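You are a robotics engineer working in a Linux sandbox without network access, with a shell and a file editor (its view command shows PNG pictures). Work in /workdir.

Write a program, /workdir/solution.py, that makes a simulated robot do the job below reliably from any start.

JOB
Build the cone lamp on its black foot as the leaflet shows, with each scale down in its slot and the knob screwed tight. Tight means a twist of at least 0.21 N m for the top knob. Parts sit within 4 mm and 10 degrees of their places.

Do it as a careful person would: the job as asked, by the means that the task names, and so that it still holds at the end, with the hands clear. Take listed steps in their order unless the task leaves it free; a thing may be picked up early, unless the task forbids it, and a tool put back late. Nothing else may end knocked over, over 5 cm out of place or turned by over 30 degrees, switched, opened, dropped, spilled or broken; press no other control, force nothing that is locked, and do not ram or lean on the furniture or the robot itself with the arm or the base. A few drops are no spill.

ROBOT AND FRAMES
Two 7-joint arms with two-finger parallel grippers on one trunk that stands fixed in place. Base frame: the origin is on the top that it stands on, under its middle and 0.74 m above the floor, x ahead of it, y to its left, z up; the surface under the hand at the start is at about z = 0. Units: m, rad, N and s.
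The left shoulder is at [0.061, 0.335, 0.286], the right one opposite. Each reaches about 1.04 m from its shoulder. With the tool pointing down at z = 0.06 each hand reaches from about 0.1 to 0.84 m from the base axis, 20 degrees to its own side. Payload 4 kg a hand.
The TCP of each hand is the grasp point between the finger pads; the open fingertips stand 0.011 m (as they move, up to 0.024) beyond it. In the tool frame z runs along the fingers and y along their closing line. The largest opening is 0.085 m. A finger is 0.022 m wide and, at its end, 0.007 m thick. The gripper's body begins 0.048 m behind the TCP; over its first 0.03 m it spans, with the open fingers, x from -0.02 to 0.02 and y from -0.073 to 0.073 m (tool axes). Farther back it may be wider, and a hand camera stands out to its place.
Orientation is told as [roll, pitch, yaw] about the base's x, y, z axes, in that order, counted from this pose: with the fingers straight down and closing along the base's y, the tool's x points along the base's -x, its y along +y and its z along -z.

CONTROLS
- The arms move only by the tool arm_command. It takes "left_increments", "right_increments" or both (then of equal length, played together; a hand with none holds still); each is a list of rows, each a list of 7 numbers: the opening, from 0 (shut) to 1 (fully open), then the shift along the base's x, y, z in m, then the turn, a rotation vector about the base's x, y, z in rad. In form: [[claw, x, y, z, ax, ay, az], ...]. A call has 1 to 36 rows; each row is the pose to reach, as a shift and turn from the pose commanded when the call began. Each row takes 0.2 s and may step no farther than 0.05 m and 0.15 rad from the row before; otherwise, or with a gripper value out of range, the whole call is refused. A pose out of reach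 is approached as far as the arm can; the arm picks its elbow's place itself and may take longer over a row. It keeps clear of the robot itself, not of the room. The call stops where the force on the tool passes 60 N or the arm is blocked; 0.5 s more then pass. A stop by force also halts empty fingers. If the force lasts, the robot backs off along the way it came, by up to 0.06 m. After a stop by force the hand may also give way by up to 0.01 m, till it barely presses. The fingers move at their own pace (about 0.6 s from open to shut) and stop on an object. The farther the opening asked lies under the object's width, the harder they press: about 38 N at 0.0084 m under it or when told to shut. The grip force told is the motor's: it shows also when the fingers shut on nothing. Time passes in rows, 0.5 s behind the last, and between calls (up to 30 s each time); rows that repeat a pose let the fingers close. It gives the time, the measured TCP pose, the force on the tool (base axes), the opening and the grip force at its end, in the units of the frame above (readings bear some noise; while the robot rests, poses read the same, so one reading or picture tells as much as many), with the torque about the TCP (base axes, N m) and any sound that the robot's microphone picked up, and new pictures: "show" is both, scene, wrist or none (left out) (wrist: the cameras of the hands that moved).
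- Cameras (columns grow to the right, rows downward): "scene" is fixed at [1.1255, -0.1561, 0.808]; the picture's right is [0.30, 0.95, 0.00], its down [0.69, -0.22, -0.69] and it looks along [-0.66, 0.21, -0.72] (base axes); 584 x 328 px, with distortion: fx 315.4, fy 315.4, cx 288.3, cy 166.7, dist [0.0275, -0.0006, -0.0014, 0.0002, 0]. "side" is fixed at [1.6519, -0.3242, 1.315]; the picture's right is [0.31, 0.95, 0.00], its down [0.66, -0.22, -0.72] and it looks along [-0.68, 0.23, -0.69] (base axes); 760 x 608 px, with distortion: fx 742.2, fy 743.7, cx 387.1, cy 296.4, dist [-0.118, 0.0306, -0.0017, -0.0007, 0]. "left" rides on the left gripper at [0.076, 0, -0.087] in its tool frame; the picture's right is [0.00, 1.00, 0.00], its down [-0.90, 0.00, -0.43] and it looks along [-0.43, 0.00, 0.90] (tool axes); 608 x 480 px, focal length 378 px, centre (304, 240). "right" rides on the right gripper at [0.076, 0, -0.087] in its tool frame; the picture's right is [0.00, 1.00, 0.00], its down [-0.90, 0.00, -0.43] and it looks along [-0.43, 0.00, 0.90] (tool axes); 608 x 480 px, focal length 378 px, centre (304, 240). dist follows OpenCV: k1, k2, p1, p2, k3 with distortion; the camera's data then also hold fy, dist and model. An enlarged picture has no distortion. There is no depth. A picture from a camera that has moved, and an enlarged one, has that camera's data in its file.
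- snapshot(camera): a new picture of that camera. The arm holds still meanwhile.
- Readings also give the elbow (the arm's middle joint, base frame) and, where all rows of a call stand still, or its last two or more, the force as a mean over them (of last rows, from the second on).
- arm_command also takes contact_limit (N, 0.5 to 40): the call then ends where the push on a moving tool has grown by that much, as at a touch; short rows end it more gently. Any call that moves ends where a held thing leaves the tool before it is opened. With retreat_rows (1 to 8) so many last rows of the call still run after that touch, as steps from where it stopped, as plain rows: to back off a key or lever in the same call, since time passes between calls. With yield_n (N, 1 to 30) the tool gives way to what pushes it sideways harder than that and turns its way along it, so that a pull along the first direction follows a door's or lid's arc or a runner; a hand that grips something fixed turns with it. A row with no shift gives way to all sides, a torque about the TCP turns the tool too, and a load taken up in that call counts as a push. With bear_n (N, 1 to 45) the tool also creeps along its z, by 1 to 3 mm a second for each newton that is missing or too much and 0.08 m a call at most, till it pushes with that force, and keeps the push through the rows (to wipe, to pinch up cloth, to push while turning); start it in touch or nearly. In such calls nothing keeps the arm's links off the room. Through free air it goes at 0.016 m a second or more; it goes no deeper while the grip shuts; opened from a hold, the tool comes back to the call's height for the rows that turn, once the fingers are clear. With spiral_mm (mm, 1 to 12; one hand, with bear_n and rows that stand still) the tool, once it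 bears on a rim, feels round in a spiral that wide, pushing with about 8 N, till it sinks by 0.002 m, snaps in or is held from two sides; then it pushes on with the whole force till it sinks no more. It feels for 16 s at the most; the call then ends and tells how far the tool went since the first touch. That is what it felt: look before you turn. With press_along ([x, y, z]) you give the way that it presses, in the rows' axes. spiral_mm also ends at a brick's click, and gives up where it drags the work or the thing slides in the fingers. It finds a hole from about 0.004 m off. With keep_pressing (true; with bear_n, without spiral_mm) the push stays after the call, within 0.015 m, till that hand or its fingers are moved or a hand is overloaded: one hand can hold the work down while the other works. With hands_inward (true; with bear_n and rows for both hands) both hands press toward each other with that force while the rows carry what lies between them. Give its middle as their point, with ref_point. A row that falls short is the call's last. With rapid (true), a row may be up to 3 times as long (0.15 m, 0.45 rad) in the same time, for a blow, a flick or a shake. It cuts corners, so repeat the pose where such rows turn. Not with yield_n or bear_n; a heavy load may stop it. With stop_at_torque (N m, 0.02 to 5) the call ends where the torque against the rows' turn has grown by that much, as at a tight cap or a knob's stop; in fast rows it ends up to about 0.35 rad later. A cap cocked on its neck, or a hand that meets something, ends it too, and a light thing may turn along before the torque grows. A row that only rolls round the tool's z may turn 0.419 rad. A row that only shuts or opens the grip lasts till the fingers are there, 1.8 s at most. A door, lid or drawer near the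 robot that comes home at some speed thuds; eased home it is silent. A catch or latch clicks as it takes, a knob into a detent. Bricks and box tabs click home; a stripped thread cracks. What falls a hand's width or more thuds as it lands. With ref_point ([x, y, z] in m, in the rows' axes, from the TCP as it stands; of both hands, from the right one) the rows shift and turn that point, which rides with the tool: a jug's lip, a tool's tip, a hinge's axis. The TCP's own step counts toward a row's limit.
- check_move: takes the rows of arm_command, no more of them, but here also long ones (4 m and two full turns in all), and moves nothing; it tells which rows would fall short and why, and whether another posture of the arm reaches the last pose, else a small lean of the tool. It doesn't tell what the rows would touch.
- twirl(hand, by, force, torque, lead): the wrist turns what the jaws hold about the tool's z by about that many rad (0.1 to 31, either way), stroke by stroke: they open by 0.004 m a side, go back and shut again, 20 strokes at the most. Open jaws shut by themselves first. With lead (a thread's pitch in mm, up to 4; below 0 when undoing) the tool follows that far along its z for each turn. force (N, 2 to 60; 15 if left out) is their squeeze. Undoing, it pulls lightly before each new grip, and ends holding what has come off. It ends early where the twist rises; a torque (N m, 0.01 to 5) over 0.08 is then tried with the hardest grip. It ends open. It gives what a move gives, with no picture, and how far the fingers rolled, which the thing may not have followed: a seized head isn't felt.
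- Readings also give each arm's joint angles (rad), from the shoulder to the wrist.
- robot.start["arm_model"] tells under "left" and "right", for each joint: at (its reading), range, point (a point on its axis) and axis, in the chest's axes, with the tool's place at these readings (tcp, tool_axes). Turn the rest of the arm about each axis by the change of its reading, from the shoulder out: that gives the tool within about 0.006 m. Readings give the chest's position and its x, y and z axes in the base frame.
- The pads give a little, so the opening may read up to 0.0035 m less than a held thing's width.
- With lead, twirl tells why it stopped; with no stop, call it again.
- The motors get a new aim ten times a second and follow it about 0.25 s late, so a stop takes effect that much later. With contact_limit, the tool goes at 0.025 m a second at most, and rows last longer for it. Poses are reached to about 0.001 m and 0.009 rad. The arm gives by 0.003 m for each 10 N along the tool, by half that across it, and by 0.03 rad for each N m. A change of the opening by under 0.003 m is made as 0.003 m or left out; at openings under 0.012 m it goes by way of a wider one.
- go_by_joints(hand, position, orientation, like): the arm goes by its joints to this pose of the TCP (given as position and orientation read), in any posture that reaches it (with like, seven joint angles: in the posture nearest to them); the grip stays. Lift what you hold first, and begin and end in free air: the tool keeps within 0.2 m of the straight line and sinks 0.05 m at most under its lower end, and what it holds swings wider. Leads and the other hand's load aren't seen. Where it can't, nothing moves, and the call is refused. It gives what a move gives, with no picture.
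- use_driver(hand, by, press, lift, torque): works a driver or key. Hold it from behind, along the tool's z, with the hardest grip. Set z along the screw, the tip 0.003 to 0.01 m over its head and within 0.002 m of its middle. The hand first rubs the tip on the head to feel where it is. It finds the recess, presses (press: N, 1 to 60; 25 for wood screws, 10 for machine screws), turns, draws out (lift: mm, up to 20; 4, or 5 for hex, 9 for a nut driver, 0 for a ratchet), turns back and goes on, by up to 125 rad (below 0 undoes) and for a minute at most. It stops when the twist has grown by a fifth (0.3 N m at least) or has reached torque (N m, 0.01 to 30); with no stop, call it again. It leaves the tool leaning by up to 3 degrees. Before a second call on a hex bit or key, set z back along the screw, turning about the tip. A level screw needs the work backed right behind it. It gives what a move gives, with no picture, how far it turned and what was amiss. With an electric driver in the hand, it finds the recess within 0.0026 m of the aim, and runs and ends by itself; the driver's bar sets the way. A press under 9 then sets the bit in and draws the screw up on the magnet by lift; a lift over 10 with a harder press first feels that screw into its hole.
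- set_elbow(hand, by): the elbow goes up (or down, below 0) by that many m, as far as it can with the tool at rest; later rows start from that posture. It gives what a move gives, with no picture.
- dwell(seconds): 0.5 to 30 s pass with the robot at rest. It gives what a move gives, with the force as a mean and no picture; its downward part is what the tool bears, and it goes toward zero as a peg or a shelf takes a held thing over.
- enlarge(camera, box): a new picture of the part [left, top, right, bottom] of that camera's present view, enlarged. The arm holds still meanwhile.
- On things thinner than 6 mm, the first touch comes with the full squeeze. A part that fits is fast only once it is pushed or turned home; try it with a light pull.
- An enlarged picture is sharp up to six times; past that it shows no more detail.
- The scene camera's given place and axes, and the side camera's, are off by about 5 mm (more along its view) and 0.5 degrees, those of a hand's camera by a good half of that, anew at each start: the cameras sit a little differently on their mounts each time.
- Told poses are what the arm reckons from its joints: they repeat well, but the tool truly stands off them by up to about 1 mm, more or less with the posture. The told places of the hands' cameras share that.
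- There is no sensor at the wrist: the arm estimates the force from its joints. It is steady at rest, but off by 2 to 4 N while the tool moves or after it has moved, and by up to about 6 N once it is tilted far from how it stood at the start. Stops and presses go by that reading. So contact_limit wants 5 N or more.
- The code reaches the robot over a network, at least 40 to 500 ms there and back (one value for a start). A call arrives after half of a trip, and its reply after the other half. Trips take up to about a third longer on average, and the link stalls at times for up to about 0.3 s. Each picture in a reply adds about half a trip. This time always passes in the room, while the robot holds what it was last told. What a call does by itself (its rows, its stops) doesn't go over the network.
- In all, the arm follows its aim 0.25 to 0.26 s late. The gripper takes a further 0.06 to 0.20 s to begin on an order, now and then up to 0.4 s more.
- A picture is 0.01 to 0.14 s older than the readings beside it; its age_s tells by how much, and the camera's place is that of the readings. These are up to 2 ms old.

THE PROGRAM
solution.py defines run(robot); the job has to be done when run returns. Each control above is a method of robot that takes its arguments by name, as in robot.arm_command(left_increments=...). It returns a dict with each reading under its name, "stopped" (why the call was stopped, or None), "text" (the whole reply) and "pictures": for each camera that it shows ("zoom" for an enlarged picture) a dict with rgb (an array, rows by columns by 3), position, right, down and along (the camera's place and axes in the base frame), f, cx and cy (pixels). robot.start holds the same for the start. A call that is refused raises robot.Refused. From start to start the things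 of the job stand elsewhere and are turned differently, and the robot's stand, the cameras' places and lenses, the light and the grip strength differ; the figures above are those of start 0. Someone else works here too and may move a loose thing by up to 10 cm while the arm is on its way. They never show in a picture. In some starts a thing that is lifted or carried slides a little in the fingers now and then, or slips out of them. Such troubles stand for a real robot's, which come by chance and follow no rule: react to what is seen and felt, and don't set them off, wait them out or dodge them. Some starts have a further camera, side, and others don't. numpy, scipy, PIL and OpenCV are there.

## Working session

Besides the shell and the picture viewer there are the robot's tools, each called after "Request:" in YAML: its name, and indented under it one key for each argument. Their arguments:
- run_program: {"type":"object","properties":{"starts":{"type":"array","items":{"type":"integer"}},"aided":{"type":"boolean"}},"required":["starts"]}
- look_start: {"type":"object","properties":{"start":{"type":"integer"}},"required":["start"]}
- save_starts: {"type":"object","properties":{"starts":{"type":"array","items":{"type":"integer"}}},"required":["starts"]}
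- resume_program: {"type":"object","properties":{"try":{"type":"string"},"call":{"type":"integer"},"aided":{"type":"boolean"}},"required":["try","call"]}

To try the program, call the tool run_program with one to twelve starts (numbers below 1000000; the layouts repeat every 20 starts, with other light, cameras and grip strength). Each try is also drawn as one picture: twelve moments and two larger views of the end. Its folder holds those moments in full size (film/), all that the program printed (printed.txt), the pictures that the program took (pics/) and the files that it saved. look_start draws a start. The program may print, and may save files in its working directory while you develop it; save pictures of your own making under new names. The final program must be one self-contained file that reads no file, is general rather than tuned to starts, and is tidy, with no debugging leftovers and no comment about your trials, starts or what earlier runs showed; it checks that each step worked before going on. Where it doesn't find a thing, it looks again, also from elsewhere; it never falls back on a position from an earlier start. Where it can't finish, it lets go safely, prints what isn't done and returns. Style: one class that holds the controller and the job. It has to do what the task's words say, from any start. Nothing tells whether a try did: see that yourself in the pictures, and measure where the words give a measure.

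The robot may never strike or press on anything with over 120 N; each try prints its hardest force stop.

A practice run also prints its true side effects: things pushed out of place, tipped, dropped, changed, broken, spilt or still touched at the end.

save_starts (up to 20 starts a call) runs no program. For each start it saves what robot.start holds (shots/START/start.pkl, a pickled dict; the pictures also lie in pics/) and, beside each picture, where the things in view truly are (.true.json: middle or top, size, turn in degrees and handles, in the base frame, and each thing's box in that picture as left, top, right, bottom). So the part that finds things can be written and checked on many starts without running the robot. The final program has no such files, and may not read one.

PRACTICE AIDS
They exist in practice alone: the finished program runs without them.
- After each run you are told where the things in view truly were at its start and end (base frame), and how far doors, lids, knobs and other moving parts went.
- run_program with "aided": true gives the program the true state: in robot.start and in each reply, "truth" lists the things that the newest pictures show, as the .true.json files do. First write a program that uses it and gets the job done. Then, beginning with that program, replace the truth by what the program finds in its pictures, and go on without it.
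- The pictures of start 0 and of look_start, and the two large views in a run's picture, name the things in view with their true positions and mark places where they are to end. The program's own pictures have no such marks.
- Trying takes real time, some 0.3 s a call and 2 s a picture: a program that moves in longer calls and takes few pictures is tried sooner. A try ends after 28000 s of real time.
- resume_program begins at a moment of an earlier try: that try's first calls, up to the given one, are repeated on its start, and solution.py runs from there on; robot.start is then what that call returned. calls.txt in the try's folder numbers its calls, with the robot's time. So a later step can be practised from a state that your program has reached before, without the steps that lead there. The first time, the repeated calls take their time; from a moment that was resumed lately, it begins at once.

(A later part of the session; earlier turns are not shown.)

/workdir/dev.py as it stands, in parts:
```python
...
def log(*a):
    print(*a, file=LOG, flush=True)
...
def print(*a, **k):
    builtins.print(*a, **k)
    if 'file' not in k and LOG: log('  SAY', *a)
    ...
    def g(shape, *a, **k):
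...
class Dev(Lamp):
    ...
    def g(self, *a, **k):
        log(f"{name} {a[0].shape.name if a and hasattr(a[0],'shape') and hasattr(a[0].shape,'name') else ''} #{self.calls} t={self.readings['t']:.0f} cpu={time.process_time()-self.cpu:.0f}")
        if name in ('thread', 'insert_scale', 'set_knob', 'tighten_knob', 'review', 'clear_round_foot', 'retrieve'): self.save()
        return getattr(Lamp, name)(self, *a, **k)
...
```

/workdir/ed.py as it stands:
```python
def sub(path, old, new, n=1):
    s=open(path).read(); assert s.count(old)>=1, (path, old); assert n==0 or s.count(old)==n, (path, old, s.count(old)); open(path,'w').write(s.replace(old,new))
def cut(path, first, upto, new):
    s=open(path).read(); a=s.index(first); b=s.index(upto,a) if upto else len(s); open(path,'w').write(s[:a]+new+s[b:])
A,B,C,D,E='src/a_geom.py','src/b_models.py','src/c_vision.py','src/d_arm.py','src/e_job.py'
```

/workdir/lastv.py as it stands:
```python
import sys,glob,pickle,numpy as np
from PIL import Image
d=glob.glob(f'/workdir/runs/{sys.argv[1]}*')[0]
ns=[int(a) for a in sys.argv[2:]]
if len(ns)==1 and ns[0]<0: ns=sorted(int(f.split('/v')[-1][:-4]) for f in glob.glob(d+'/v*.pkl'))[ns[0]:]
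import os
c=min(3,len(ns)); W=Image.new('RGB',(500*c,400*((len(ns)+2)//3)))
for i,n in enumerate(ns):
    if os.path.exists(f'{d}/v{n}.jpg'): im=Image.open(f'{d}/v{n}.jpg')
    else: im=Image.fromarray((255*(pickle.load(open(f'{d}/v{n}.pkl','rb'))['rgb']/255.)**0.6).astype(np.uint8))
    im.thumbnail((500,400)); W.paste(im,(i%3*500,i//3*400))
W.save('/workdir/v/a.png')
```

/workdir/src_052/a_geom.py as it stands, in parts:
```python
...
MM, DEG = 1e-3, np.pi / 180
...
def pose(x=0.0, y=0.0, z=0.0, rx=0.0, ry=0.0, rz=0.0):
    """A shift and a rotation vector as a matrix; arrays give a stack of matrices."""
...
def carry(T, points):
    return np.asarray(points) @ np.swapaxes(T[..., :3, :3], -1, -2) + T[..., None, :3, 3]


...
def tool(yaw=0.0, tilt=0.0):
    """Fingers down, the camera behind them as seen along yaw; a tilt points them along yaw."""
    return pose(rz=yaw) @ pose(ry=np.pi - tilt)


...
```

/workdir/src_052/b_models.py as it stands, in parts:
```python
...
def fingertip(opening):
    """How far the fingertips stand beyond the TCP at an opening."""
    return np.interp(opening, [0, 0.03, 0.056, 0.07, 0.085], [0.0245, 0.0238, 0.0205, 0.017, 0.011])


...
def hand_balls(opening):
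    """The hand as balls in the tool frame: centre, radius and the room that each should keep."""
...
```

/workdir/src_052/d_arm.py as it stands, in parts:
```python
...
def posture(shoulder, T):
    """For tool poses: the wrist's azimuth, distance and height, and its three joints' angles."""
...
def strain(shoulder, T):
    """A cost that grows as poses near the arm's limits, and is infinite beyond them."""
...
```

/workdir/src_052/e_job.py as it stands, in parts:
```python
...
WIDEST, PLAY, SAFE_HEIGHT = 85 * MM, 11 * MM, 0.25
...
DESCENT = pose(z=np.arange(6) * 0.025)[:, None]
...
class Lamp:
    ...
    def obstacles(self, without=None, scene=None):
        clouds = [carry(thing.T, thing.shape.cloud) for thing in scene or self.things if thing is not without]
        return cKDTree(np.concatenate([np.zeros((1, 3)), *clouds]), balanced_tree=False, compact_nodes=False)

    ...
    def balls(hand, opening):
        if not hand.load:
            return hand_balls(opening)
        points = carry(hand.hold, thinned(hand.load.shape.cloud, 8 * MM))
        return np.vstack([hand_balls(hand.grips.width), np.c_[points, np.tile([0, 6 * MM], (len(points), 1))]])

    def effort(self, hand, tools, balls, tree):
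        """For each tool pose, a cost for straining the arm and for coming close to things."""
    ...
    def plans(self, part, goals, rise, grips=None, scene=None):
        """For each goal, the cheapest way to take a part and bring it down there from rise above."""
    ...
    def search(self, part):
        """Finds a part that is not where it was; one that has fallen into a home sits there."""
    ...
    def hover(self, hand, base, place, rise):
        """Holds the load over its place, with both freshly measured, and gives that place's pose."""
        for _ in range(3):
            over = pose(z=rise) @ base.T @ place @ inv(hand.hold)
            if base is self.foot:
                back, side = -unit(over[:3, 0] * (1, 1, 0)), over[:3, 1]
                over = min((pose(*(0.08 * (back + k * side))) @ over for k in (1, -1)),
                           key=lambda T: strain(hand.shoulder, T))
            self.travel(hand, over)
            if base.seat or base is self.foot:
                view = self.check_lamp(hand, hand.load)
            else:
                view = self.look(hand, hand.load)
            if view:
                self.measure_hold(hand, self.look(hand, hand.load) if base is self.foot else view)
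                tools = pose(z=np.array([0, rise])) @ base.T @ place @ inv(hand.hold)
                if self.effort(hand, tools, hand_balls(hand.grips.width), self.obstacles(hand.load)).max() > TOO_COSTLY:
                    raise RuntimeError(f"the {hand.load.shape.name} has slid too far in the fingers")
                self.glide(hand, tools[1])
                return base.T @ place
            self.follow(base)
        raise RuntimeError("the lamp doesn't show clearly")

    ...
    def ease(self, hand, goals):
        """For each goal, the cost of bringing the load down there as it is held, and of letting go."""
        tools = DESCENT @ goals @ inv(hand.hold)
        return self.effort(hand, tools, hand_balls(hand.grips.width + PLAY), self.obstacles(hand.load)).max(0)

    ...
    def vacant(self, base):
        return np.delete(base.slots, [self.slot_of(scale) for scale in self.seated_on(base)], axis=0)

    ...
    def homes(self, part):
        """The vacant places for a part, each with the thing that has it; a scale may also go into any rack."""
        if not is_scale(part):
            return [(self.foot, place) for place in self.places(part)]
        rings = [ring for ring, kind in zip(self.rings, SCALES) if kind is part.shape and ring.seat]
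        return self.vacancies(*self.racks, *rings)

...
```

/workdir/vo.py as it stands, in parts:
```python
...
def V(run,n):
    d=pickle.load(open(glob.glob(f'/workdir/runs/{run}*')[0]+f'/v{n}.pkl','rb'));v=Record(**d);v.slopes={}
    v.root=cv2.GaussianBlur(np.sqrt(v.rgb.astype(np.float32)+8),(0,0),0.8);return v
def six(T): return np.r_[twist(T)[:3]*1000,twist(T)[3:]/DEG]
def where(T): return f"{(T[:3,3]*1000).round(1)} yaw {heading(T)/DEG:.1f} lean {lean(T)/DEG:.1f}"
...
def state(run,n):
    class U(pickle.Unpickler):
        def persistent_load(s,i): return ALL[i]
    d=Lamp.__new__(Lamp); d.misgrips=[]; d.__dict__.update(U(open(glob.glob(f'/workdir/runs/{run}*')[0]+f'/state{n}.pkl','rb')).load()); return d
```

```bash
cd /workdir && cat vo.py; cat src/d_arm.py; cat > t49.py <<'E'
from vo import *
d=state('052_start160',318)
hand=[h for h in d.hands if h.load][0]; part=hand.load
print(hand.name, six(hand.hold), 'grip', six(inv(hand.hold)@pose(z=fingertip(.012))))
ring=d.rings[0]
def why(hand,tools,balls,tree):
    for T in tools:
        c=carry(T,balls[:,:3]); g=tree.query(c)[0]-balls[:,3]; k=np.argmin(g/balls[:,4])
        print('   strain',strain(hand.shoulder,T).round(1),'ball',(balls[k]*1000).round(1),'gap',round(g[k]*1000,1), 'eff', d.effort(hand,T[None],balls,tree).round(1))
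for base,slot in d.homes(part):
    print(base.shape.name, six(base.T@slot).round())
    tools=pose(z=np.array([0,.02]))@base.T@slot@inv(hand.hold)
    why(hand,tools[:1],hand_balls(hand.grips.width),d.obstacles(part))
    why(hand,tools[:1],hand_balls(hand.grips.width+PLAY),d.obstacles(part))
E
python t49.py; python lastv.py 052_start160 44 45
```

```text
"""offline access to the views that dev.py saved"""
import os
os.environ["OPENBLAS_NUM_THREADS"]="1"
import pickle,glob,sys
from PIL import Image
exec(compile(''.join(open(f).read() for f in sorted(glob.glob('/workdir/src/[a-e]_*.py'))),'src','exec'))
np.set_printoptions(precision=2,suppress=True,linewidth=200);cv2.setNumThreads(1)
SHAPES={s.name:s for s in(FOOT,SLEEVE,KNOB,*RINGS,*SCALES,LEAFLET,PEG,RACKS[0].board)}
def V(run,n):
    d=pickle.load(open(glob.glob(f'/workdir/runs/{run}*')[0]+f'/v{n}.pkl','rb'));v=Record(**d);v.slopes={}
    v.root=cv2.GaussianBlur(np.sqrt(v.rgb.astype(np.float32)+8),(0,0),0.8);return v
def six(T): return np.r_[twist(T)[:3]*1000,twist(T)[3:]/DEG]
def where(T): return f"{(T[:3,3]*1000).round(1)} yaw {heading(T)/DEG:.1f} lean {lean(T)/DEG:.1f}"
def draw(v,shape,T,im=None,gain=1.4,others=(),r=14):
    if im is None: im=(255*(v.rgb/255.)**(1/gain)).astype(np.uint8)
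    E=visible(v,shape,T,others)
    if len(E)<1: return im
    f=probe(v,E,T,2);e=misfit(v,E,T,f);ok=(np.abs(e)<1.2)&(f[2]>.3)
    for u,o in zip(project(v,carry(T,E[:,:3])),ok): cv2.circle(im,(int(u[0]*16),int(u[1]*16)),r,(0,255,0) if o else (255,0,255),-1,cv2.LINE_AA,4)
    return im
def sheet(ims,cols=3,w=608,h=480,names=None):
    out=np.zeros((h*((len(ims)+cols-1)//cols),w*cols,3),np.uint8)
    for i,im in enumerate(ims):
        k=min(w/im.shape[1],h/im.shape[0]);im=cv2.resize(im,None,fx=k,fy=k,interpolation=cv2.INTER_AREA)[:h,:w].copy()
        if names: cv2.putText(im,str(names[i]),(3,14),0,.45,(0,255,255),1,cv2.LINE_AA)
        out[h*(i//cols):h*(i//cols)+im.shape[0],w*(i%cols):w*(i%cols)+im.shape[1]]=im
    Image.fromarray(out).save('/workdir/v/a.png')
def fitparams(make,p0,views,Ts,free,reach=(2,1,.6,.4),others=()):
    """make(p)->shape with the same number of edges; Ts one per view or a single one; free: indices of pose coords"""
    p=np.array(p0,float);n=len(p);one=not isinstance(Ts,list);Ts=[Ts] if one else Ts
    for r in reach:
        S=make(p);dE=[]
        for i in range(n):
            q=p.copy();q[i]+=1e-4;dE.append((make(q).edges-S.edges)/1e-4)
        dE=np.array(dE);obs=[]
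        S.edges=np.c_[S.edges,np.arange(len(S.edges))]
        for k,v in enumerate(views):
            T=Ts[0 if one else k];E=visible(v,S,T,others)
            if len(E)<8: continue
            idx=E[:,13].astype(int);E=E[:,:13];f=probe(v,E,T,max(2,r*MM*resolution(v,T)));obs.append((v,0 if one else k,idx,f))
        def P(x,k):
            s=np.zeros(6);s[free]=x[n+k*len(free):n+(k+1)*len(free)]*1e-3;return Ts[k]@pose(*s)
        def res(x):
            E=S.edges[:,:13]+np.tensordot(x[:n],dE,1)
            return np.concatenate([misfit(v,E[idx],P(x,k),f)*f[2]/np.sqrt(f[2]**2+.5) for v,k,idx,f in obs]+[x[:n]*.05])
        x=least_squares(res,np.zeros(n+len(free)*len(Ts)),loss='cauchy',f_scale=.7).x;p+=x[:n];Ts=[P(x,k) for k in range(len(Ts))]
    return p,(Ts[0] if one else Ts)
ALL = [FOOT, SLEEVE, KNOB, LEAFLET, *RINGS, *SCALES, *(r.board for r in RACKS), PEG]
def state(run,n):
    class U(pickle.Unpickler):
        def persistent_load(s,i): return ALL[i]
    d=Lamp.__new__(Lamp); d.misgrips=[]; d.__dict__.update(U(open(glob.glob(f'/workdir/runs/{run}*')[0]+f'/state{n}.pkl','rb')).load()); return d


# ---------------------------------------------------------------- the arm, with its elbow up

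UPPER_ARM, FOREARM, WRIST = 0.421, 0.3143, 0.3095
ARM_BALLS = np.tile([0, 0, 0, 0.05, 0.04], (5, 1))
ELBOW_UP = [0, 0.2, 0, 1.4, 0, 1.6, 0.4]


def forearm_axes(wrist):
    """The forearm's frame for a wrist given from the shoulder as (azimuth, distance, height)."""
    azimuth, out, up = np.moveaxis(wrist, -1, 0)
    span = np.hypot(out, up)
    bend = np.arccos(np.clip((span ** 2 + FOREARM ** 2 - UPPER_ARM ** 2) / (2 * span * FOREARM), -1, 1))
    return pose(rz=azimuth) @ pose(ry=np.pi / 2 - np.arctan2(up, out) + bend) @ pose(rz=np.pi)


def posture(shoulder, T):
    """For tool poses: the wrist's azimuth, distance and height, and its three joints' angles."""
    x, y, z = np.moveaxis(T[..., :3, 3] - WRIST * T[..., :3, 2] - shoulder, -1, 0)
    wrist = np.stack([np.arctan2(y, x), np.hypot(x, y), z], -1)
    R = np.swapaxes(forearm_axes(wrist), -1, -2)[..., :3, :3] @ T[..., :3, :3]
    joints = [np.arctan2(-R[..., 1, 2], -R[..., 0, 2]), lean(R), np.arctan2(-R[..., 2, 1], R[..., 2, 0])]
    return np.concatenate([wrist, np.stack(joints, -1)], -1)


def tool_pose(shoulder, six):
    azimuth, out, up, swing, bend, roll = np.moveaxis(six, -1, 0)
    return (pose(*shoulder) @ pose(out * np.cos(azimuth), out * np.sin(azimuth), up) @ forearm_axes(six[..., :3])
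            @ pose(rz=swing) @ pose(ry=-bend) @ pose(rz=roll) @ pose(z=WRIST))


def arm_points(shoulder, T):
    """For tool poses: five points along the upper arm and the forearm."""
    wrist = T[..., :3, 3] - WRIST * T[..., :3, 2]
    elbow = wrist - FOREARM * forearm_axes(posture(shoulder, T)[..., :3])[..., :3, 2]
    stops = (shoulder, 0.6), (shoulder, 0.4), (shoulder, 0.2), (wrist, 0), (wrist, 0.4)
    return np.stack([elbow + part * (end - elbow) for end, part in stops], -2)


def strain(shoulder, T):
    """A cost that grows as poses near the arm's limits, and is infinite beyond them."""
    azimuth, out, up, swing, bend, roll = np.moveaxis(posture(shoulder, T), -1, 0)
    span, across = np.hypot(out, up), -np.sign(shoulder[1]) * azimuth
    spare = np.array([(0.722 - span) / 0.03, (span - 0.255) / 0.03, (out - 0.13) / 0.05, (1.97 - bend) / 0.3,
                      (bend - 0.2) / 0.3, (2.0 - np.abs(swing)) / 1.0, (3.13 - np.abs(roll)) / 0.7,
                      (1.25 - across) / 0.4, (across + 0.8) / 0.3])
    return np.where((spare < 0).any(0), np.inf, (np.maximum(1 - spare, 0) ** 2).sum(0))


def between(A, B, part):
    """The pose, or the poses, that part of the straight way from A to B."""
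    shift, spin = (np.multiply.outer(v, part) for v in (B[:3, 3] - A[:3, 3], twist(inv(A) @ B)[3:]))
    return pose(*shift) @ A @ pose(0, 0, 0, *spin)


def line(A, B, step=0.04, turn=0.12):
    """Poses along the straight way from A to B, without A."""
    change = twist(inv(A) @ B)
    count = int(max(norm(change[:3]) / step, norm(change[3:]) / turn)) + 1
    return between(A, B, np.arange(1, count + 1) / count)


def sweep(shoulder, A, B):
    """Poses from A to B along which the wrist's joints turn evenly and the TCP doesn't sag."""
    parts = np.linspace(0, 1, 200)[:, None]
    six = (1 - parts) * posture(shoulder, A) + parts * posture(shoulder, B)
    for _ in range(3):
        six[:, 2] += np.maximum(np.linspace(A[2, 3], B[2, 3], len(six)) - tool_pose(shoulder, six)[:, 2, 3], 0)
    poses = tool_pose(shoulder, six)
    steps = twist(inv(poses[:-1]) @ poses[1:])
    rows = np.cumsum(np.maximum(length(steps[:, :3]) / 0.04, length(steps[:, 3:]) / 0.12))
    return poses[np.searchsorted(rows, np.linspace(0, rows[-1], int(rows[-1]) + 2)[1:] - 1e-9) + 1]Traceback (most recent call last):
  File "/workdir/t49.py", line 2, in <module>
    d=state('052_start160',318)
  File "/workdir/vo.py", line 52, in state
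    d=Lamp.__new__(Lamp); d.misgrips=[]; d.__dict__.update(U(open(glob.glob(f'/workdir/runs/{run}*')[0]+f'/state{n}.pkl','rb')).load()); return d
                                                             ~~~~^^^^^^^^^^^^^^^^^^^^^^^^^^^^^^^^^^^^^^^^^^^^^^^^^^^^^^^^^^^^^
FileNotFoundError: [Errno 2] No such file or directory: '/workdir/runs/052_start160/state318.pkl'
```

```bash
cd /workdir && ls runs/052_start160/state*; cat dev.py; sed -n 300,326p runs/052_start160/calls.txt | cut -c1-200
```

```text
runs/052_start160/state128.pkl
runs/052_start160/state153.pkl
runs/052_start160/state184.pkl
runs/052_start160/state208.pkl
runs/052_start160/state233.pkl
runs/052_start160/state257.pkl
runs/052_start160/state283.pkl
runs/052_start160/state305.pkl
runs/052_start160/state326.pkl
runs/052_start160/state418.pkl
runs/052_start160/state439.pkl
runs/052_start160/state444.pkl
runs/052_start160/state469.pkl
runs/052_start160/state499.pkl
runs/052_start160/state523.pkl
runs/052_start160/state548.pkl
runs/052_start160/state572.pkl
runs/052_start160/state597.pkl
runs/052_start160/state623.pkl
runs/052_start160/state628.pkl
runs/052_start160/state652.pkl
runs/052_start160/state675.pkl
runs/052_start160/state698.pkl
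runs/052_start160/state727.pkl
runs/052_start160/state732.pkl
runs/052_start160/state74.pkl
runs/052_start160/state754.pkl
runs/052_start160/state98.pkl


# ======== DEV
import sys, time, traceback, pickle, os
from PIL import Image
np.set_printoptions(precision=1, suppress=True, linewidth=200)
LOG = None
def log(*a):
    print(*a, file=LOG, flush=True)
def six(T): return np.r_[twist(T)[:3] * 1000, twist(T)[3:] / DEG]
def where(T): return f"{(T[:3,3]*1000).round(1)} yaw {heading(T)/DEG:.1f} lean {lean(T)/DEG:.1f}"
def draw(v, shape, T, im, others=()):
    E = visible(v, shape, T, others)
    if len(E) < 1: return
    f = probe(v, E, T, 2); e = misfit(v, E, T, f); ok = (np.abs(e) < 1.2) & (f[2] > .3)
    for u, o in zip(project(v, carry(T, E[:, :3])), ok): cv2.circle(im, (int(u[0]*16), int(u[1]*16)), 14, (0,255,0) if o else (255,0,255), -1, cv2.LINE_AA, 4)
import builtins
def print(*a, **k):
    builtins.print(*a, **k)
    if 'file' not in k and LOG: log('  SAY', *a)
_refine, _locate, _detect = refine, locate, detect
DEPTH = [0]
def _wrap(f, tag):
    def g(shape, *a, **k):
        DEPTH[0] += 1
        try: r = f(shape, *a, **k)
        finally: DEPTH[0] -= 1
        out = r
        if tag == 'tumbled': r = max(r, key=weight, default=NO_FIT)
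        if DEPTH[0] == 0 and LOG and shape is not POST_TIP and not (shape is FOOT_RIM and tag != 'detect'):
            views = a[0] if tag in ('detect', 'tumbled') else a[1]
            d = where(r.T) if tag in ('detect', 'tumbled') else six(inv(a[0]) @ r.T)
            if tag == 'tumbled': d = f"{(r.T[:3,3]*1000).round()} {Rotation.from_matrix(r.T[:3,:3]).as_euler('ZYX',degrees=True).round()} weight {weight(r):.2f}"
            log(f"    {tag} {getattr(shape,'name','held')} v{views[-1].n} {d} share {r.share:.2f} n {r.count}")
            others = a[-1] if isinstance(a[-1], list) else ()
            for v in views:
                if not hasattr(v, 'im'): v.im = (255*(v.rgb/255.)**(1/1.4)).astype(np.uint8)
                if tag != 'locate' or hasattr(shape, 'name'):
                    draw(v, shape, r.T, v.im, others)
                Image.fromarray(v.im).save(f'v{v.n}.jpg', quality=88)
        return out
    return g
refine, locate, detect = _wrap(_refine, 'refine'), _wrap(_locate, 'locate'), _wrap(_detect, 'detect')
tumbled = _wrap(tumbled, 'tumbled')
ALL = [FOOT, SLEEVE, KNOB, LEAFLET, *RINGS, *SCALES, *(r.board for r in RACKS), PEG]
class Dev(Lamp):
    calls = 0; nv = 0
    def call(self, control, **k):
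        r = Lamp.call(self, control, **k); self.calls += 1
        if control == 'arm_command':
            h = self.hands['right_increments' in k]
            print(self.calls, h.name, *r[h.name + '_joint angles'], '|', *r[h.name + '_position'], '|', *posture(h.shoulder, self.tcp(h)).round(2), '|', *r[h.name + '_elbow'], file=JOINTS, flush=True)
        extra = [l for l in r['text'].split('\n') if l.strip() and not l.startswith(('left_', 'right_', 'chest', 't:', 'left joints', 'right joints', 'stopped in row', 'hardest press', 'stops so far'))]
        if control not in ('snapshot', 'enlarge') and (r.get('stopped') or extra): log(f"      #{self.calls} {control} {(r.get('stopped') or '').replace('the force on the tool changed by as much as was asked; the commanded pose now lies on the row'+chr(39)+'s line, as far along as the tool got','touch')} {extra}")
        return r
    def save(self):
        class P(pickle.Pickler):
            def persistent_id(s, o): return next((i for i, x in enumerate(ALL) if o is x), None)
        with open(f'state{self.calls}.pkl', 'wb') as f: P(f).dump({k: v for k, v in self.__dict__.items() if k not in ('robot', 'readings', 'cpu', 'troubles')})
    def restore(self, path):
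        class U(pickle.Unpickler):
            def persistent_load(s, i): return ALL[i]
        self.__dict__.update(U(open(path, 'rb')).load())
        for t in self.things: t.__dict__.setdefault('seen', True)
    def look(self, hand, *things, **k):
        v = Lamp.look(self, hand, *things, **k); self.nv += 1; v.n = self.nv
        pickle.dump(dict(rgb=v.rgb, T=v.T, told=v.told, f=v.f, centre=v.centre, fingers=v.fingers, tcp=self.tcp(hand), hand=hand.name, hold=hand.hold if hand.load else None,
                         things=[(t.shape.name, t.T) for t in self.things]), open(f'v{v.n}.pkl', 'wb'))
        return v
    def feel(self, hand, goal, *a, **k):
        r = Lamp.feel(self, hand, goal, *a, **k); T = self.tcp(hand)
        log(f"    feel #{self.calls} {r} off {(T[:3,3]-goal[:3,3])*1000} F {np.array(self.readings[hand.name+'_force'])} M {np.array(self.readings[hand.name+'_wrist_torque'])*10}")
        return r
    def grasp(self, hand, *a):
        r = Lamp.grasp(self, hand, *a)
        log(f"    grip {r} w {self.width(hand)*1000:.1f} f {self.readings[hand.name+'_finger_force']} F {np.array(self.readings[hand.name+'_force'])}")
        return r
    def plan(self, part, *a, **k):
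        p = Lamp.plan(self, part, *a, **k)
        if sys._getframe(1).f_code.co_name not in ('take', 'make_reachable', 'set_aside', 'retrieve'): pass
        elif p.cost < np.inf: log(f"   plan {part.shape.name} at {where(part.T)}: {p.hand.name} cost {p.cost:.1f} tool lean {180-lean(part.T@p.grip)/DEG:.0f} lift {p.lift*1000} posture {posture(p.hand.shoulder, part.T@p.grip)[3:]}")
        else: log(f"   plan {part.shape.name} at {where(part.T)}: none")
        return p
    def proof(self, part, T):
        r = Lamp.proof(self, part, T); log(f'   proof {part.shape.name} {where(r[1])} kit {carry(inv(self.kit),r[1][None,:3,3])*1000} moved {norm((r[1]-T)[:3,3])*1000:.1f} {r[0]:.2f}'); return r
    def calibrate(self, hand):
        Lamp.calibrate(self, hand); log(f"  cal {hand.name} mount {twist(hand.mount)*1000} post {where(self.foot.T)}")
def _step(name):
    def g(self, *a, **k):
        log(f"{name} {a[0].shape.name if a and hasattr(a[0],'shape') and hasattr(a[0].shape,'name') else ''} #{self.calls} t={self.readings['t']:.0f} cpu={time.process_time()-self.cpu:.0f}")
        if name in ('thread', 'insert_scale', 'set_knob', 'tighten_knob', 'review', 'clear_round_foot', 'retrieve'): self.save()
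        return getattr(Lamp, name)(self, *a, **k)
    setattr(Dev, name, g)
for _n in STEPS: _step(_n)
def run(robot):
    global LOG, JOINTS
    JOINTS = open('joints.txt', 'w')
    cv2.setNumThreads(1); LOG = open('log.txt', 'w')
    d = Dev(robot); d.cpu = time.process_time()
    try: MAIN(d)
    except Exception: log(traceback.format_exc()); print('EXC', traceback.format_exc().strip().split('\n')[-1])
    log(f"end #{d.calls} t={d.readings['t']:.0f} cpu={time.process_time()-d.cpu:.0f}")
300 497.8 s arm_command
301 499.2 s arm_command
302 500.0 s arm_command
303 501.2 s arm_command
304 502.6 s arm_command
305 503.7 s arm_command
306 505.4 s arm_command
307 505.5 s enlarge
308 506.4 s arm_command
309 509.5 s arm_command
310 510.8 s arm_command
311 512.2 s arm_command
312 513.4 s arm_command
313 515.5 s arm_command
314 518.7 s arm_command
315 521.6 s arm_command
316 524.6 s arm_command
317 527.4 s arm_command
318 527.4 s enlarge
319 530.2 s arm_command
320 532.0 s arm_command
321 534.8 s arm_command
322 537.5 s arm_command
323 538.2 s arm_command
324 539.6 s arm_command
325 541.0 s arm_command
326 542.2 s arm_command
```

```bash
cd /workdir && cat > t49.py <<'E'
from vo import *
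d=state('052_start160',305); v=V('052_start160',45); e=state('052_start160',326)
hand=d.hands[v.hand=='right']; ring=d.rings[0]
part=[s for s,t in zip(d.scales[0],e.scales[0]) if not t.seat][0]
print('scale',where(part.T))
waiting=[s for s in d.scales[0] if s.seat is not ring]
print([[round(p.cost,1) for p in d.plans(s,ring.T@d.vacant(ring),.02)] for s in waiting])
hand.load=part; part.seat=None; hand.grips=part.shape.grips
def why(hand,tools,balls,tree):
    for T in tools:
        c=carry(T,balls[:,:3]); g=tree.query(c)[0]-balls[:,3]; k=np.argmin(g/balls[:,4])
        print('   strain',strain(hand.shoulder,T).round(1),posture(hand.shoulder,T),'ball',(balls[k]*1000).round(1),'gap',round(g[k]*1000,1), 'eff', d.effort(hand,T[None],balls,tree).round(1))
for hold in (v.hold,e.hands[v.hand=='right'].hold):
  hand.hold=hold; print('tip',six(inv(hand.hold)@pose(z=fingertip(.012))@inv(tool(np.pi))))
  for base,slot in d.homes(part):
    print(base.shape.name, six(base.T@slot).round(),end='')
    tools=pose(z=np.array([0,.02]))@base.T@slot@inv(hand.hold)
    why(hand,tools[:1],hand_balls(hand.grips.width),d.obstacles(part))
E
python t49.py; python lastv.py 052_start160 44 45
```

```text
scale [ 709.1 -240.8  102.5] yaw -44.9 lean 0.0
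[[np.float64(0.2)]]
tip [-6.95 -0.4   1.36  0.09 -0.01 -0.23]
rack [ 756. -146.  102.    0.    0.  135.]   strain inf [ 0.26  0.72  0.15 -0.    1.78 -2.1 ] ball [ 7.4  9.5 20.6  3.6  1.5] gap 1.4 eff [inf]
rack [ 685. -217.  102.    0.    0.  135.]   strain 0.0 [ 0.18  0.64  0.15 -0.    1.26 -2.17] ball [-7.4 -9.5 20.6  3.6  1.5] gap 1.4 eff [0.]
rack [ 615. -288.  102.    0.    0.  135.]   strain 0.0 [ 0.08  0.56  0.15 -0.    1.05 -2.27] ball [-7.4 -9.5 20.6  3.6  1.5] gap 1.4 eff [0.]
rack [ 638. -312.  102.    0.    0.  -45.]   strain 0.0 [0.05 0.57 0.15 0.   1.08 0.83] ball [ 7.4 -9.5 20.6  3.6  1.5] gap 1.4 eff [0.]
rack [ 709. -241.  102.    0.    0.  -45.]   strain 0.0 [0.15 0.65 0.15 0.   1.29 0.94] ball [-7.4 -9.5 20.6  3.6  1.5] gap 1.4 eff [0.]
rack [ 779. -170.  102.    0.    0.  -45.]   strain inf [0.23 0.73 0.15 0.   1.77 1.02] ball [-7.4 -9.5 20.6  3.6  1.5] gap 1.4 eff [inf]
large ring [404.   4. 126.   0.   0. 136.]   strain 0.0 [ 0.76  0.48  0.18  0.    0.96 -1.6 ] ball [-7.4  9.5 20.6  3.6  1.5] gap 1.3 eff [0.1]
tip [-6.    0.14 -0.16  0.93 -5.55  0.26]
rack [ 756. -146.  102.    0.    0.  135.]   strain inf [ 0.22  0.74  0.15  0.08  1.83 -2.12] ball [-7.4  9.5 20.6  3.6  1.5] gap -0.9 eff [inf]
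rack [ 685. -217.  102.    0.    0.  135.]   strain 0.0 [ 0.14  0.66  0.15  0.07  1.4  -2.23] ball [-7.4  9.5 20.6  3.6  1.5] gap -0.9 eff [63.1]
rack [ 615. -288.  102.    0.    0.  135.]   strain 0.0 [ 0.04  0.59  0.15  0.07  1.18 -2.35] ball [-7.4 -9.5 20.6  3.6  1.5] gap -0.6 eff [60.2]
rack [ 638. -312.  102.    0.    0.  -45.]   strain 0.0 [ 0.09  0.55  0.15 -0.08  0.94  0.91] ball [-7.4  9.5 20.6  3.6  1.5] gap -1.0 eff [63.6]
rack [ 709. -241.  102.    0.    0.  -45.]   strain 0.0 [ 0.19  0.63  0.15 -0.08  1.15  1.  ] ball [-7.4  9.5 20.6  3.6  1.5] gap -0.9 eff [63.3]
rack [ 779. -170.  102.    0.    0.  -45.]   strain inf [ 0.27  0.71  0.15 -0.08  1.56  1.05] ball [-7.4 -9.5 20.6  3.6  1.5] gap -0.7 eff [inf]
large ring [404.   4. 126.   0.   0. 136.]   strain 0.0 [ 0.7   0.49  0.17  0.11  0.99 -1.74] ball [-7.4  9.5 20.6  3.6  1.5] gap -0.9 eff [62.5]
```

```bash
cd /workdir && cat > t50.py <<'E'
import glob,re,numpy as np
n=0;out=[]
for f in sorted(glob.glob('runs/0[345]*/log.txt')):
    L=open(f).read().split('\n'); step=''
    i=0
    while i<len(L):
        l=L[i]
        if l and l[0]!=' ': step=l
        if 'refine held' in l:
            grp=[]
            while ' held ' in L[i]:
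                m=re.search(r'v(\d+) \[(.*)\] share ([\d.]+) n (\d+)',L[i]); grp.append((float(m[3]),np.array(m[2].split(),float),m[1])); i+=1
            n+=1
            k=max(range(len(grp)),key=lambda j:grp[j][0]+(.1 if j==0 else 0)-j*.001)
            if k>0 or abs(grp[0][1][:3]).max()>2 or abs(grp[0][1][3:]).max()>2.5: print(f.split('/')[1],step[:34],'v'+grp[0][2],k,len(grp),grp[0][0],grp[k][0],grp[k][1])
            continue
        i+=1
print(n)
E
python t50.py | grep -E "insert_scale|move_up|^[0-9]+$"
```

```text
032_start37 insert_scale medium ring #676 t=12 v108 1 2 0.3 0.76 [ 0.1  0.6  0.2 -0.1 -4.2 -0.1]
032_start40 insert_scale large ring #282 t=483 v49 0 2 0.79 0.79 [ 0.2 -0.1  0.8  0.  -2.9  0. ]
032_start40 insert_scale small ring #695 t=126 v111 1 2 0.25 0.68 [ 0.4  0.1  1.1  0.1 -5.9  0. ]
032_start44 insert_scale large ring #188 t=385 v39 0 2 0.75 0.75 [-0.  -0.   0.8 -0.1 -3.3 -0.1]
034_start49 insert_scale large ring #280 t=461 v44 0 2 0.76 0.76 [-0.2 -0.3  0.2 -0.1 -2.6 -0. ]
034_start49 insert_scale medium ring #356 t=58 v56 1 2 0.35 0.82 [ 0.2  0.4  0.1  0.2 -4.7 -0.5]
034_start49 insert_scale medium ring #404 t=65 v62 0 2 0.82 0.82 [ 0.4 -0.2  0.2  0.2 -4.6  0. ]
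034_start51 insert_scale medium ring #341 t=53 v57 0 2 0.75 0.75 [ 0.5 -0.   0.1 -0.1 -3.5 -0.2]
034_start53 insert_scale large ring #220 t=380 v38 0 2 0.77 0.77 [ 0.3 -0.4  0.5 -0.1 -2.6  0.2]
034_start56 insert_scale large ring #251 t=425 v42 1 2 0.09 0.72 [ 0.4  0.1  2.7  0.1 -8.8 -0. ]
034_start56 insert_scale small ring #540 t=893 v86 1 2 0.36 0.73 [-0.5  0.6  0.9  0.5 -3.6 -0.4]
034_start60 insert_scale large ring #183 t=370 v34 1 2 0.6 0.76 [ 1.1 -0.1  1.3 -0.2 -3.2  0.4]
034_start60 insert_scale large ring #228 t=454 v40 0 2 0.75 0.75 [ 0.6  0.2  1.3  0.2 -3.7  0.3]
040_start113 insert_scale large ring #314 t=633 v50 1 2 0.29 0.77 [-0.2  0.7  2.1  0.3 -4.5 -0.2]
047_start122 insert_scale medium ring #327 t=66 v51 1 2 0.29 0.78 [-0.   0.2  0.7 -0.2 -4.6  0.3]
047_start122 insert_scale medium ring #379 t=76 v57 0 2 0.8 0.8 [ 0.  -0.2 -0.2  0.3 -3.2 -0.1]
047_start122 insert_scale medium ring #430 t=87 v63 1 2 0.25 0.8 [-0.1  0.5  1.8 -0.  -6.8 -0.5]
047_start124 insert_scale large ring #182 t=316 v31 0 2 0.75 0.75 [ 0.3 -0.   0.9  0.1 -3.  -0.1]
047_start124 insert_scale medium ring #363 t=64 v54 0 2 0.79 0.79 [ 0.1  0.5  0.2 -0.  -3.7 -0.1]
047_start124 insert_scale small ring #543 t=954 v78 1 2 0.29 0.68 [ 0.6 -0.6 -0.3 -0.3 -5.2  0.3]
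047_start127 insert_scale large ring #211 t=362 v38 1 2 0.25 0.8 [-0.2  0.3  1.   0.4 -4.1 -0.3]
047_start127 insert_scale large ring #259 t=436 v44 0 2 0.76 0.76 [-0.1  0.1  0.2  0.2 -3.3  0.1]
047_start127 insert_scale large ring #334 t=572 v52 0 2 0.7 0.7 [-0.3  0.1 -0.2  0.3 -3.1 -0.1]
047_start127 insert_scale medium ring #516 t=86 v76 1 2 0.32 0.83 [ 0.6  0.2  0.6  0.  -6.5 -0.8]
047_start132 insert_scale large ring #229 t=380 v37 0 2 0.74 0.74 [ 0.4  0.2  1.2  0.  -3.9  0.3]
047_start132 insert_scale medium ring #341 t=56 v52 1 2 0.57 0.77 [ 0.7 -0.3  0.6 -0.  -4.8  0. ]
047_start132 insert_scale medium ring #414 t=67 v61 0 2 0.79 0.79 [ 0.4 -0.3  0.2  0.2 -2.9 -0. ]
047_start133 insert_scale large ring #250 t=404 v38 0 2 0.77 0.77 [ 0.   0.6  1.  -0.4 -2.6 -0.2]
047_start133 insert_scale large ring #298 t=476 v44 0 2 0.78 0.78 [ 0.1 -0.3  0.7 -0.2 -3.8  0.2]
047_start133 insert_scale medium ring #473 t=75 v71 1 2 0.29 0.79 [ 0.6 -0.3  1.1 -0.5 -4.3  0.4]
047_start133 insert_scale medium ring #527 t=83 v77 0 2 0.8 0.8 [ 0.8 -0.3  0.7  0.1 -4.6  0.1]
050_start121 insert_scale large ring #313 t=573 v52 0 2 0.8 0.8 [ 0.1  0.1  0.7  0.1 -3.5  0.2]
050_start121 insert_scale large ring #361 t=649 v58 1 2 0.11 0.81 [-0.1  0.9  2.3  0.3 -7.7 -0.3]
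050_start121 insert_scale medium ring #767 t=13 v110 0 2 0.78 0.78 [ 0.7 -0.1  0.5 -0.2 -4.6  0.2]
050_start123 insert_scale large ring #206 t=393 v34 0 2 0.78 0.78 [ 0.2 -0.2  0.3 -0.2 -3.1  0.1]
050_start123 insert_scale medium ring #503 t=97 v74 1 2 0.26 0.81 [ 0.2 -0.1  1.8 -0.1 -7.5  0.1]
050_start123 insert_scale medium ring #529 t=10 v77 1 2 0.16 0.78 [ 1.   0.1  2.1  0.  -4.6 -0.2]
050_start128 insert_scale large ring #273 t=428 v42 1 2 0.3 0.72 [-0.1  0.2 -0.2  0.7 -4.2  0.1]
051_start140 insert_scale small ring #1177 t=23 v169 0 6 0.7 0.7 [ 0.  -0.   0.4 -0.4 -3.2  0.1]
051_start151 insert_scale small ring #1024 t=17 v145 0 6 0.72 0.72 [ 0.1 -0.1  0.7  0.4 -3.2 -0.3]
051_start153 insert_scale medium ring #574 t=97 v85 2 6 0.14 0.79 [ 0.9 -0.6  1.2  0.2  3.1  0. ]
051_start153 insert_scale small ring #839 t=140 v119 0 6 0.72 0.72 [ 0.  -0.3  0.5 -0.3 -3.8  0.2]
051_start158 insert_scale small ring #810 t=156 v119 1 6 0.6 0.71 [ 0.5 -0.1 -2.7 -0.5 -0.7 -0.2]
051_start159 insert_scale large ring #157 t=281 v28 0 6 0.81 0.81 [ 0.4 -0.   0.9  0.1 -3.4 -0.2]
051_start159 insert_scale small ring #644 t=113 v91 0 6 0.75 0.75 [ 0.4  0.2  0.6  0.4 -2.7 -0.3]
052_start160 insert_scale large ring #184 t=312 v31 1 6 0.13 0.75 [ 0.7  0.1  2.   0.5 -7.3 -0.4]
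052_start160 insert_scale large ring #208 t=348 v34 1 6 0.34 0.78 [ 0.5 -0.4  0.7 -0.1 -4.4  0.3]
052_start160 insert_scale large ring #305 t=504 v45 1 6 0.33 0.71 [-0.3  0.4 -1.5 -0.8 -5.5  0.5]
052_start160 insert_scale medium ring #499 t=83 v73 0 6 0.75 0.75 [ 0.5  0.2  0.5  0.1 -3.4  0. ]
052_start160 insert_scale medium ring #523 t=86 v76 1 6 0.54 0.78 [ 0.5 -0.2 -0.3 -0.3 -4.4  0.3]
052_start161 insert_scale medium ring #357 t=60 v54 0 6 0.74 0.74 [ 0.5 -0.4  0.4  0.4 -3.4 -0.1]
052_start161 insert_scale small ring #519 t=872 v75 0 6 0.7 0.7 [ 0.2  0.1  0.7 -0.3 -3.2  0.1]
052_start165 insert_scale large ring #126 t=243 v25 0 6 0.73 0.73 [ 0.3 -0.2  1.4 -0.2 -3.9 -0.1]
052_start165 insert_scale medium ring #404 t=72 v60 0 6 0.71 0.71 [ 0.7 -0.9  0.3  0.3 -4.2 -0.1]
052_start166 insert_scale medium ring #326 t=57 v51 0 6 0.78 0.78 [ 0.2 -0.1  0.1  0.2 -3.6 -0.1]
052_start166 insert_scale medium ring #453 t=78 v66 1 6 0.31 0.8 [ 0.1 -0.7  0.3 -0.2 -4.9 -0.1]
052_start172 insert_scale large ring #204 t=420 v34 0 6 0.77 0.77 [ 0.2 -0.1  0.7 -0.4 -3.9  0.2]
052_start174 insert_scale large ring #349 t=598 v52 1 6 0.34 0.74 [ 0.6 -0.5  0.7 -0.5 -3.4  0.2]
052_start174 insert_scale small ring #673 t=110 v97 0 6 0.71 0.71 [ 0.2 -0.4  0.3  0.2 -3.1 -0.2]
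052_start178 insert_scale medium ring #434 t=78 v63 1 6 0.18 0.83 [ 0.7  0.3  2.   0.3 -5.9 -0.1]
052_start178 insert_scale small ring #540 t=973 v78 4 6 0.33 0.73 [ 0.7 -0.2  0.6 -0.3 11.5  0.2]
052_start178 insert_scale small ring #563 t=100 v81 0 6 0.74 0.74 [-0.4  0.2  0.1  0.4 -3.1  0.1]
1228
```

```bash
cd /workdir && cat > e54.py <<'E'
from ed import *
sub(E,"tools = pose(z=np.array([0, rise])) @ base.T","tools = pose(z=np.array([2 * MM, rise])) @ base.T")
sub(E,"tools = DESCENT @ goals @ inv(hand.hold)","tools = DESCENT @ pose(z=2 * MM) @ goals @ inv(hand.hold)")
E
python e54.py; grep -n -B8 -A12 "search large ring" runs/052_start173/log.txt | cut -c1-200; echo; grep -h "False" runs/052_*/log.txt | awk '{print $1,$3}' | sort | uniq -c; for s in runs/052_*; do echo $s $(grep -c "refine held" $s/log.txt) $(grep -c "grip False" $s/log.txt) $(grep -c "^follow" $s/log.txt) $(grep -c go_by_joints $s/calls.txt); done
```

```text
109-    feel #188 True off [-0.3 -0.  -0.6] F [-1.3  0.2 -1.1] M [ 0.5 -3.8  2.4]
110-    feel #189 True off [-0.1 -0.1  1.6] F [-0.9 -1.2  2.2] M [ 2.2 -3.4  0.5]
111-    feel #190 True off [-0.1 -0.1  0. ] F [-0.7 -1.8  0.2] M [ 1.9 -3.6  0.6]
112-    feel #192 True off [ 0.  -0.2  0.4] F [-0.7  0.3 -0.4] M [ 1.1 -2.4  0.3]
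113-    locate sleeve v28 [-0.9  0.1 -0.6  0.1  0.   0. ] share 0.94 n 136
114-thread large ring #195 t=364 cpu=46
115-   plan large ring at [650.8 -63.3  11.1] yaw 15.2 lean 0.1: right cost 0.3 tool lean 35 lift [ 0.  0. 45.] posture [ 0.8  0.9 -1.9]
116-    locate large ring v29 [ 6.2 -6.  -0.1 -0.   1.5 -1.4] share 0.03 n 276
117:search large ring #203 t=381 cpu=48
118-    refine large ring v30 [-1.7 -3.3 -0.2  1.8  0.7  0.7] share 0.04 n 400
119-    refine large ring v30 [-1.7 -3.3 -0.2  1.8  0.7  0.7] share 0.04 n 400
120-    refine large ring v30 [-0.7 -2.1  0.   0.3 -0.1 -0.3] share 0.05 n 117
121-    refine large ring v30 [ 3.7  0.9 -0.5 -0.1  0.5  0.6] share 0.13 n 17
122-    detect large ring v30 [595.1 -19.4  10.6] yaw 13.0 lean 0.3 share 0.96 n 400
123-    refine large ring v34 [ 0.1  0.8 -1.8  0.1 -0.2 -0. ] share 0.65 n 1600
124-    locate large ring v31 [-0.3  0.6  1.  -0.2  0.1  0. ] share 0.96 n 400
125-    locate large ring v32 [-1.  -0.6  1.3 -0.1  0.1  0.1] share 0.96 n 400
126-    locate large ring v33 [ 0.2 -1.2  1.5 -0.1  0.1  0.1] share 0.95 n 400
127-    locate large ring v34 [ 2.5 -0.1  1.1 -0.2 -0.   0.1] share 0.98 n 400
128-   proof large ring [595.  -18.6   8.8] yaw 13.0 lean 0.2 kit [[103.6  77.7   8.8]] moved 2.0 0.94
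129-    locate large ring v35 [ 0.5 -0.8  1.4 -0.   0.  -0.1] share 0.96 n 280

     36 feel False
runs/052_start160 25 0 0 6
runs/052_start161 21 0 0 7
runs/052_start163 22 0 0 5
runs/052_start165 23 0 0 7
runs/052_start166 21 0 0 5
runs/052_start169 22 0 0 8
runs/052_start172 20 0 0 5
runs/052_start173 25 0 0 6
runs/052_start174 21 0 0 7
runs/052_start176 21 0 0 3
runs/052_start177 22 0 0 7
runs/052_start178 21 0 0 4
```

```bash
cd /workdir && for s in 163 165 173 177; do echo == $s; grep -E "^[a-z]|False|refine held" runs/052_start$s/log.txt | awk '/^[a-z]/{h=$0; n=0; next} /refine held/{n++; if(n>1) print h, "| again", $0; next} {print h, "|", $0}' | cut -c1-200; done
```

```text
== 163
insert_scale large ring #133 t=260 cpu=31 |     feel #150 False off [0.1 0.4 4.6] F [-0.8 -0.5 -0.3] M [ 0.8 -0.5  1.2]
insert_scale medium ring #389 t=747 cpu=48 |     feel #407 False off [ 0.9 -0.3  6.8] F [-1.3  1.6  0.1] M [-2.4  1.4  2.2]
insert_scale medium ring #389 t=747 cpu=48 | again     refine held v58 [-0.  -0.3 -0.3  0.2 -0.1 -0.3] share 0.78 n 109
insert_scale medium ring #389 t=747 cpu=48 |     feel #413 False off [0.4 0.4 5.6] F [0.  2.4 0.4] M [-5.1  2.1 -0.3]
== 165
insert_scale large ring #199 t=365 cpu=36 |     feel #215 False off [0.7 0.1 5.2] F [ 0.5 -0.9  1.5] M [1.6 0.6 1.5]
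insert_scale medium ring #352 t=631 cpu=47 |     feel #369 False off [-0.2 -0.2  5.5] F [-0.5 -0.8  1.5] M [ 1.7 -2.   1.9]
insert_scale medium ring #377 t=671 cpu=48 |     feel #396 False off [0.1 0.4 5.9] F [-0.1  0.3  0.9] M [-1.9  1.9  1. ]
insert_scale medium ring #453 t=804 cpu=52 |     feel #470 False off [ 0.6 -0.7  7. ] F [0.1 0.2 2. ] M [-0.9 -0.3  0.1]
insert_scale medium ring #453 t=804 cpu=52 | again     refine held v67 [ 0.2 -0.  -0.4 -0.2 -0.3  0. ] share 0.78 n 107
insert_scale medium ring #453 t=804 cpu=52 |     feel #476 False off [ 0.2 -0.6  7.3] F [ 0.6 -1.1  1.9] M [ 0.7  0.3 -0.6]
insert_scale medium ring #453 t=804 cpu=52 | again     refine held v68 [ 0.1  0.  -0.3 -0.2 -0.1 -0.1] share 0.75 n 107
insert_scale small ring #541 t=940 cpu=60 |     feel #557 False off [ 0.5 -0.1  4.3] F [-1.1  0.6  0.5] M [-2.7  0.2  0.5]
== 173
set_aside small ring #97 t=174 cpu=30 |     feel #117 False off [ 0.1 -0.3  3.5] F [-1.2 -0.6  1.9] M [ 0.2 -2.2 -0.9]
hand_over knob #121 t=223 cpu=38 | again     refine held v24 [-0.3  0.1  0.2 -0.  -0.2  0.1] share 0.77 n 120
insert_scale large ring #258 t=473 cpu=52 |     feel #275 False off [0.1 0.1 4.7] F [ 0.8  0.5 -0.8] M [-1.   0.8  0.5]
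insert_scale large ring #331 t=587 cpu=57 |     feel #347 False off [ 0.4 -0.3  5.1] F [ 0.  -0.8  0.3] M [ 0.5 -0.9  0. ]
== 177
drag small ring #74 t=122 cpu=27 |     feel #81 False off [ 0.6 -0.5  6.4] F [-0.5 -4.1  3.1] M [ 5.9 -1.8 -4.1]
insert_scale medium ring #444 t=820 cpu=70 |     feel #463 False off [0.6 0.1 6.5] F [-2.2 -2.5 -0.1] M [ 3.9 -2.8 -0.2]
insert_scale medium ring #495 t=909 cpu=73 |     feel #513 False off [ 0.2 -0.4  5.7] F [-1.6 -2.9 -0.2] M [ 3.9 -2.5 -1.1]
```

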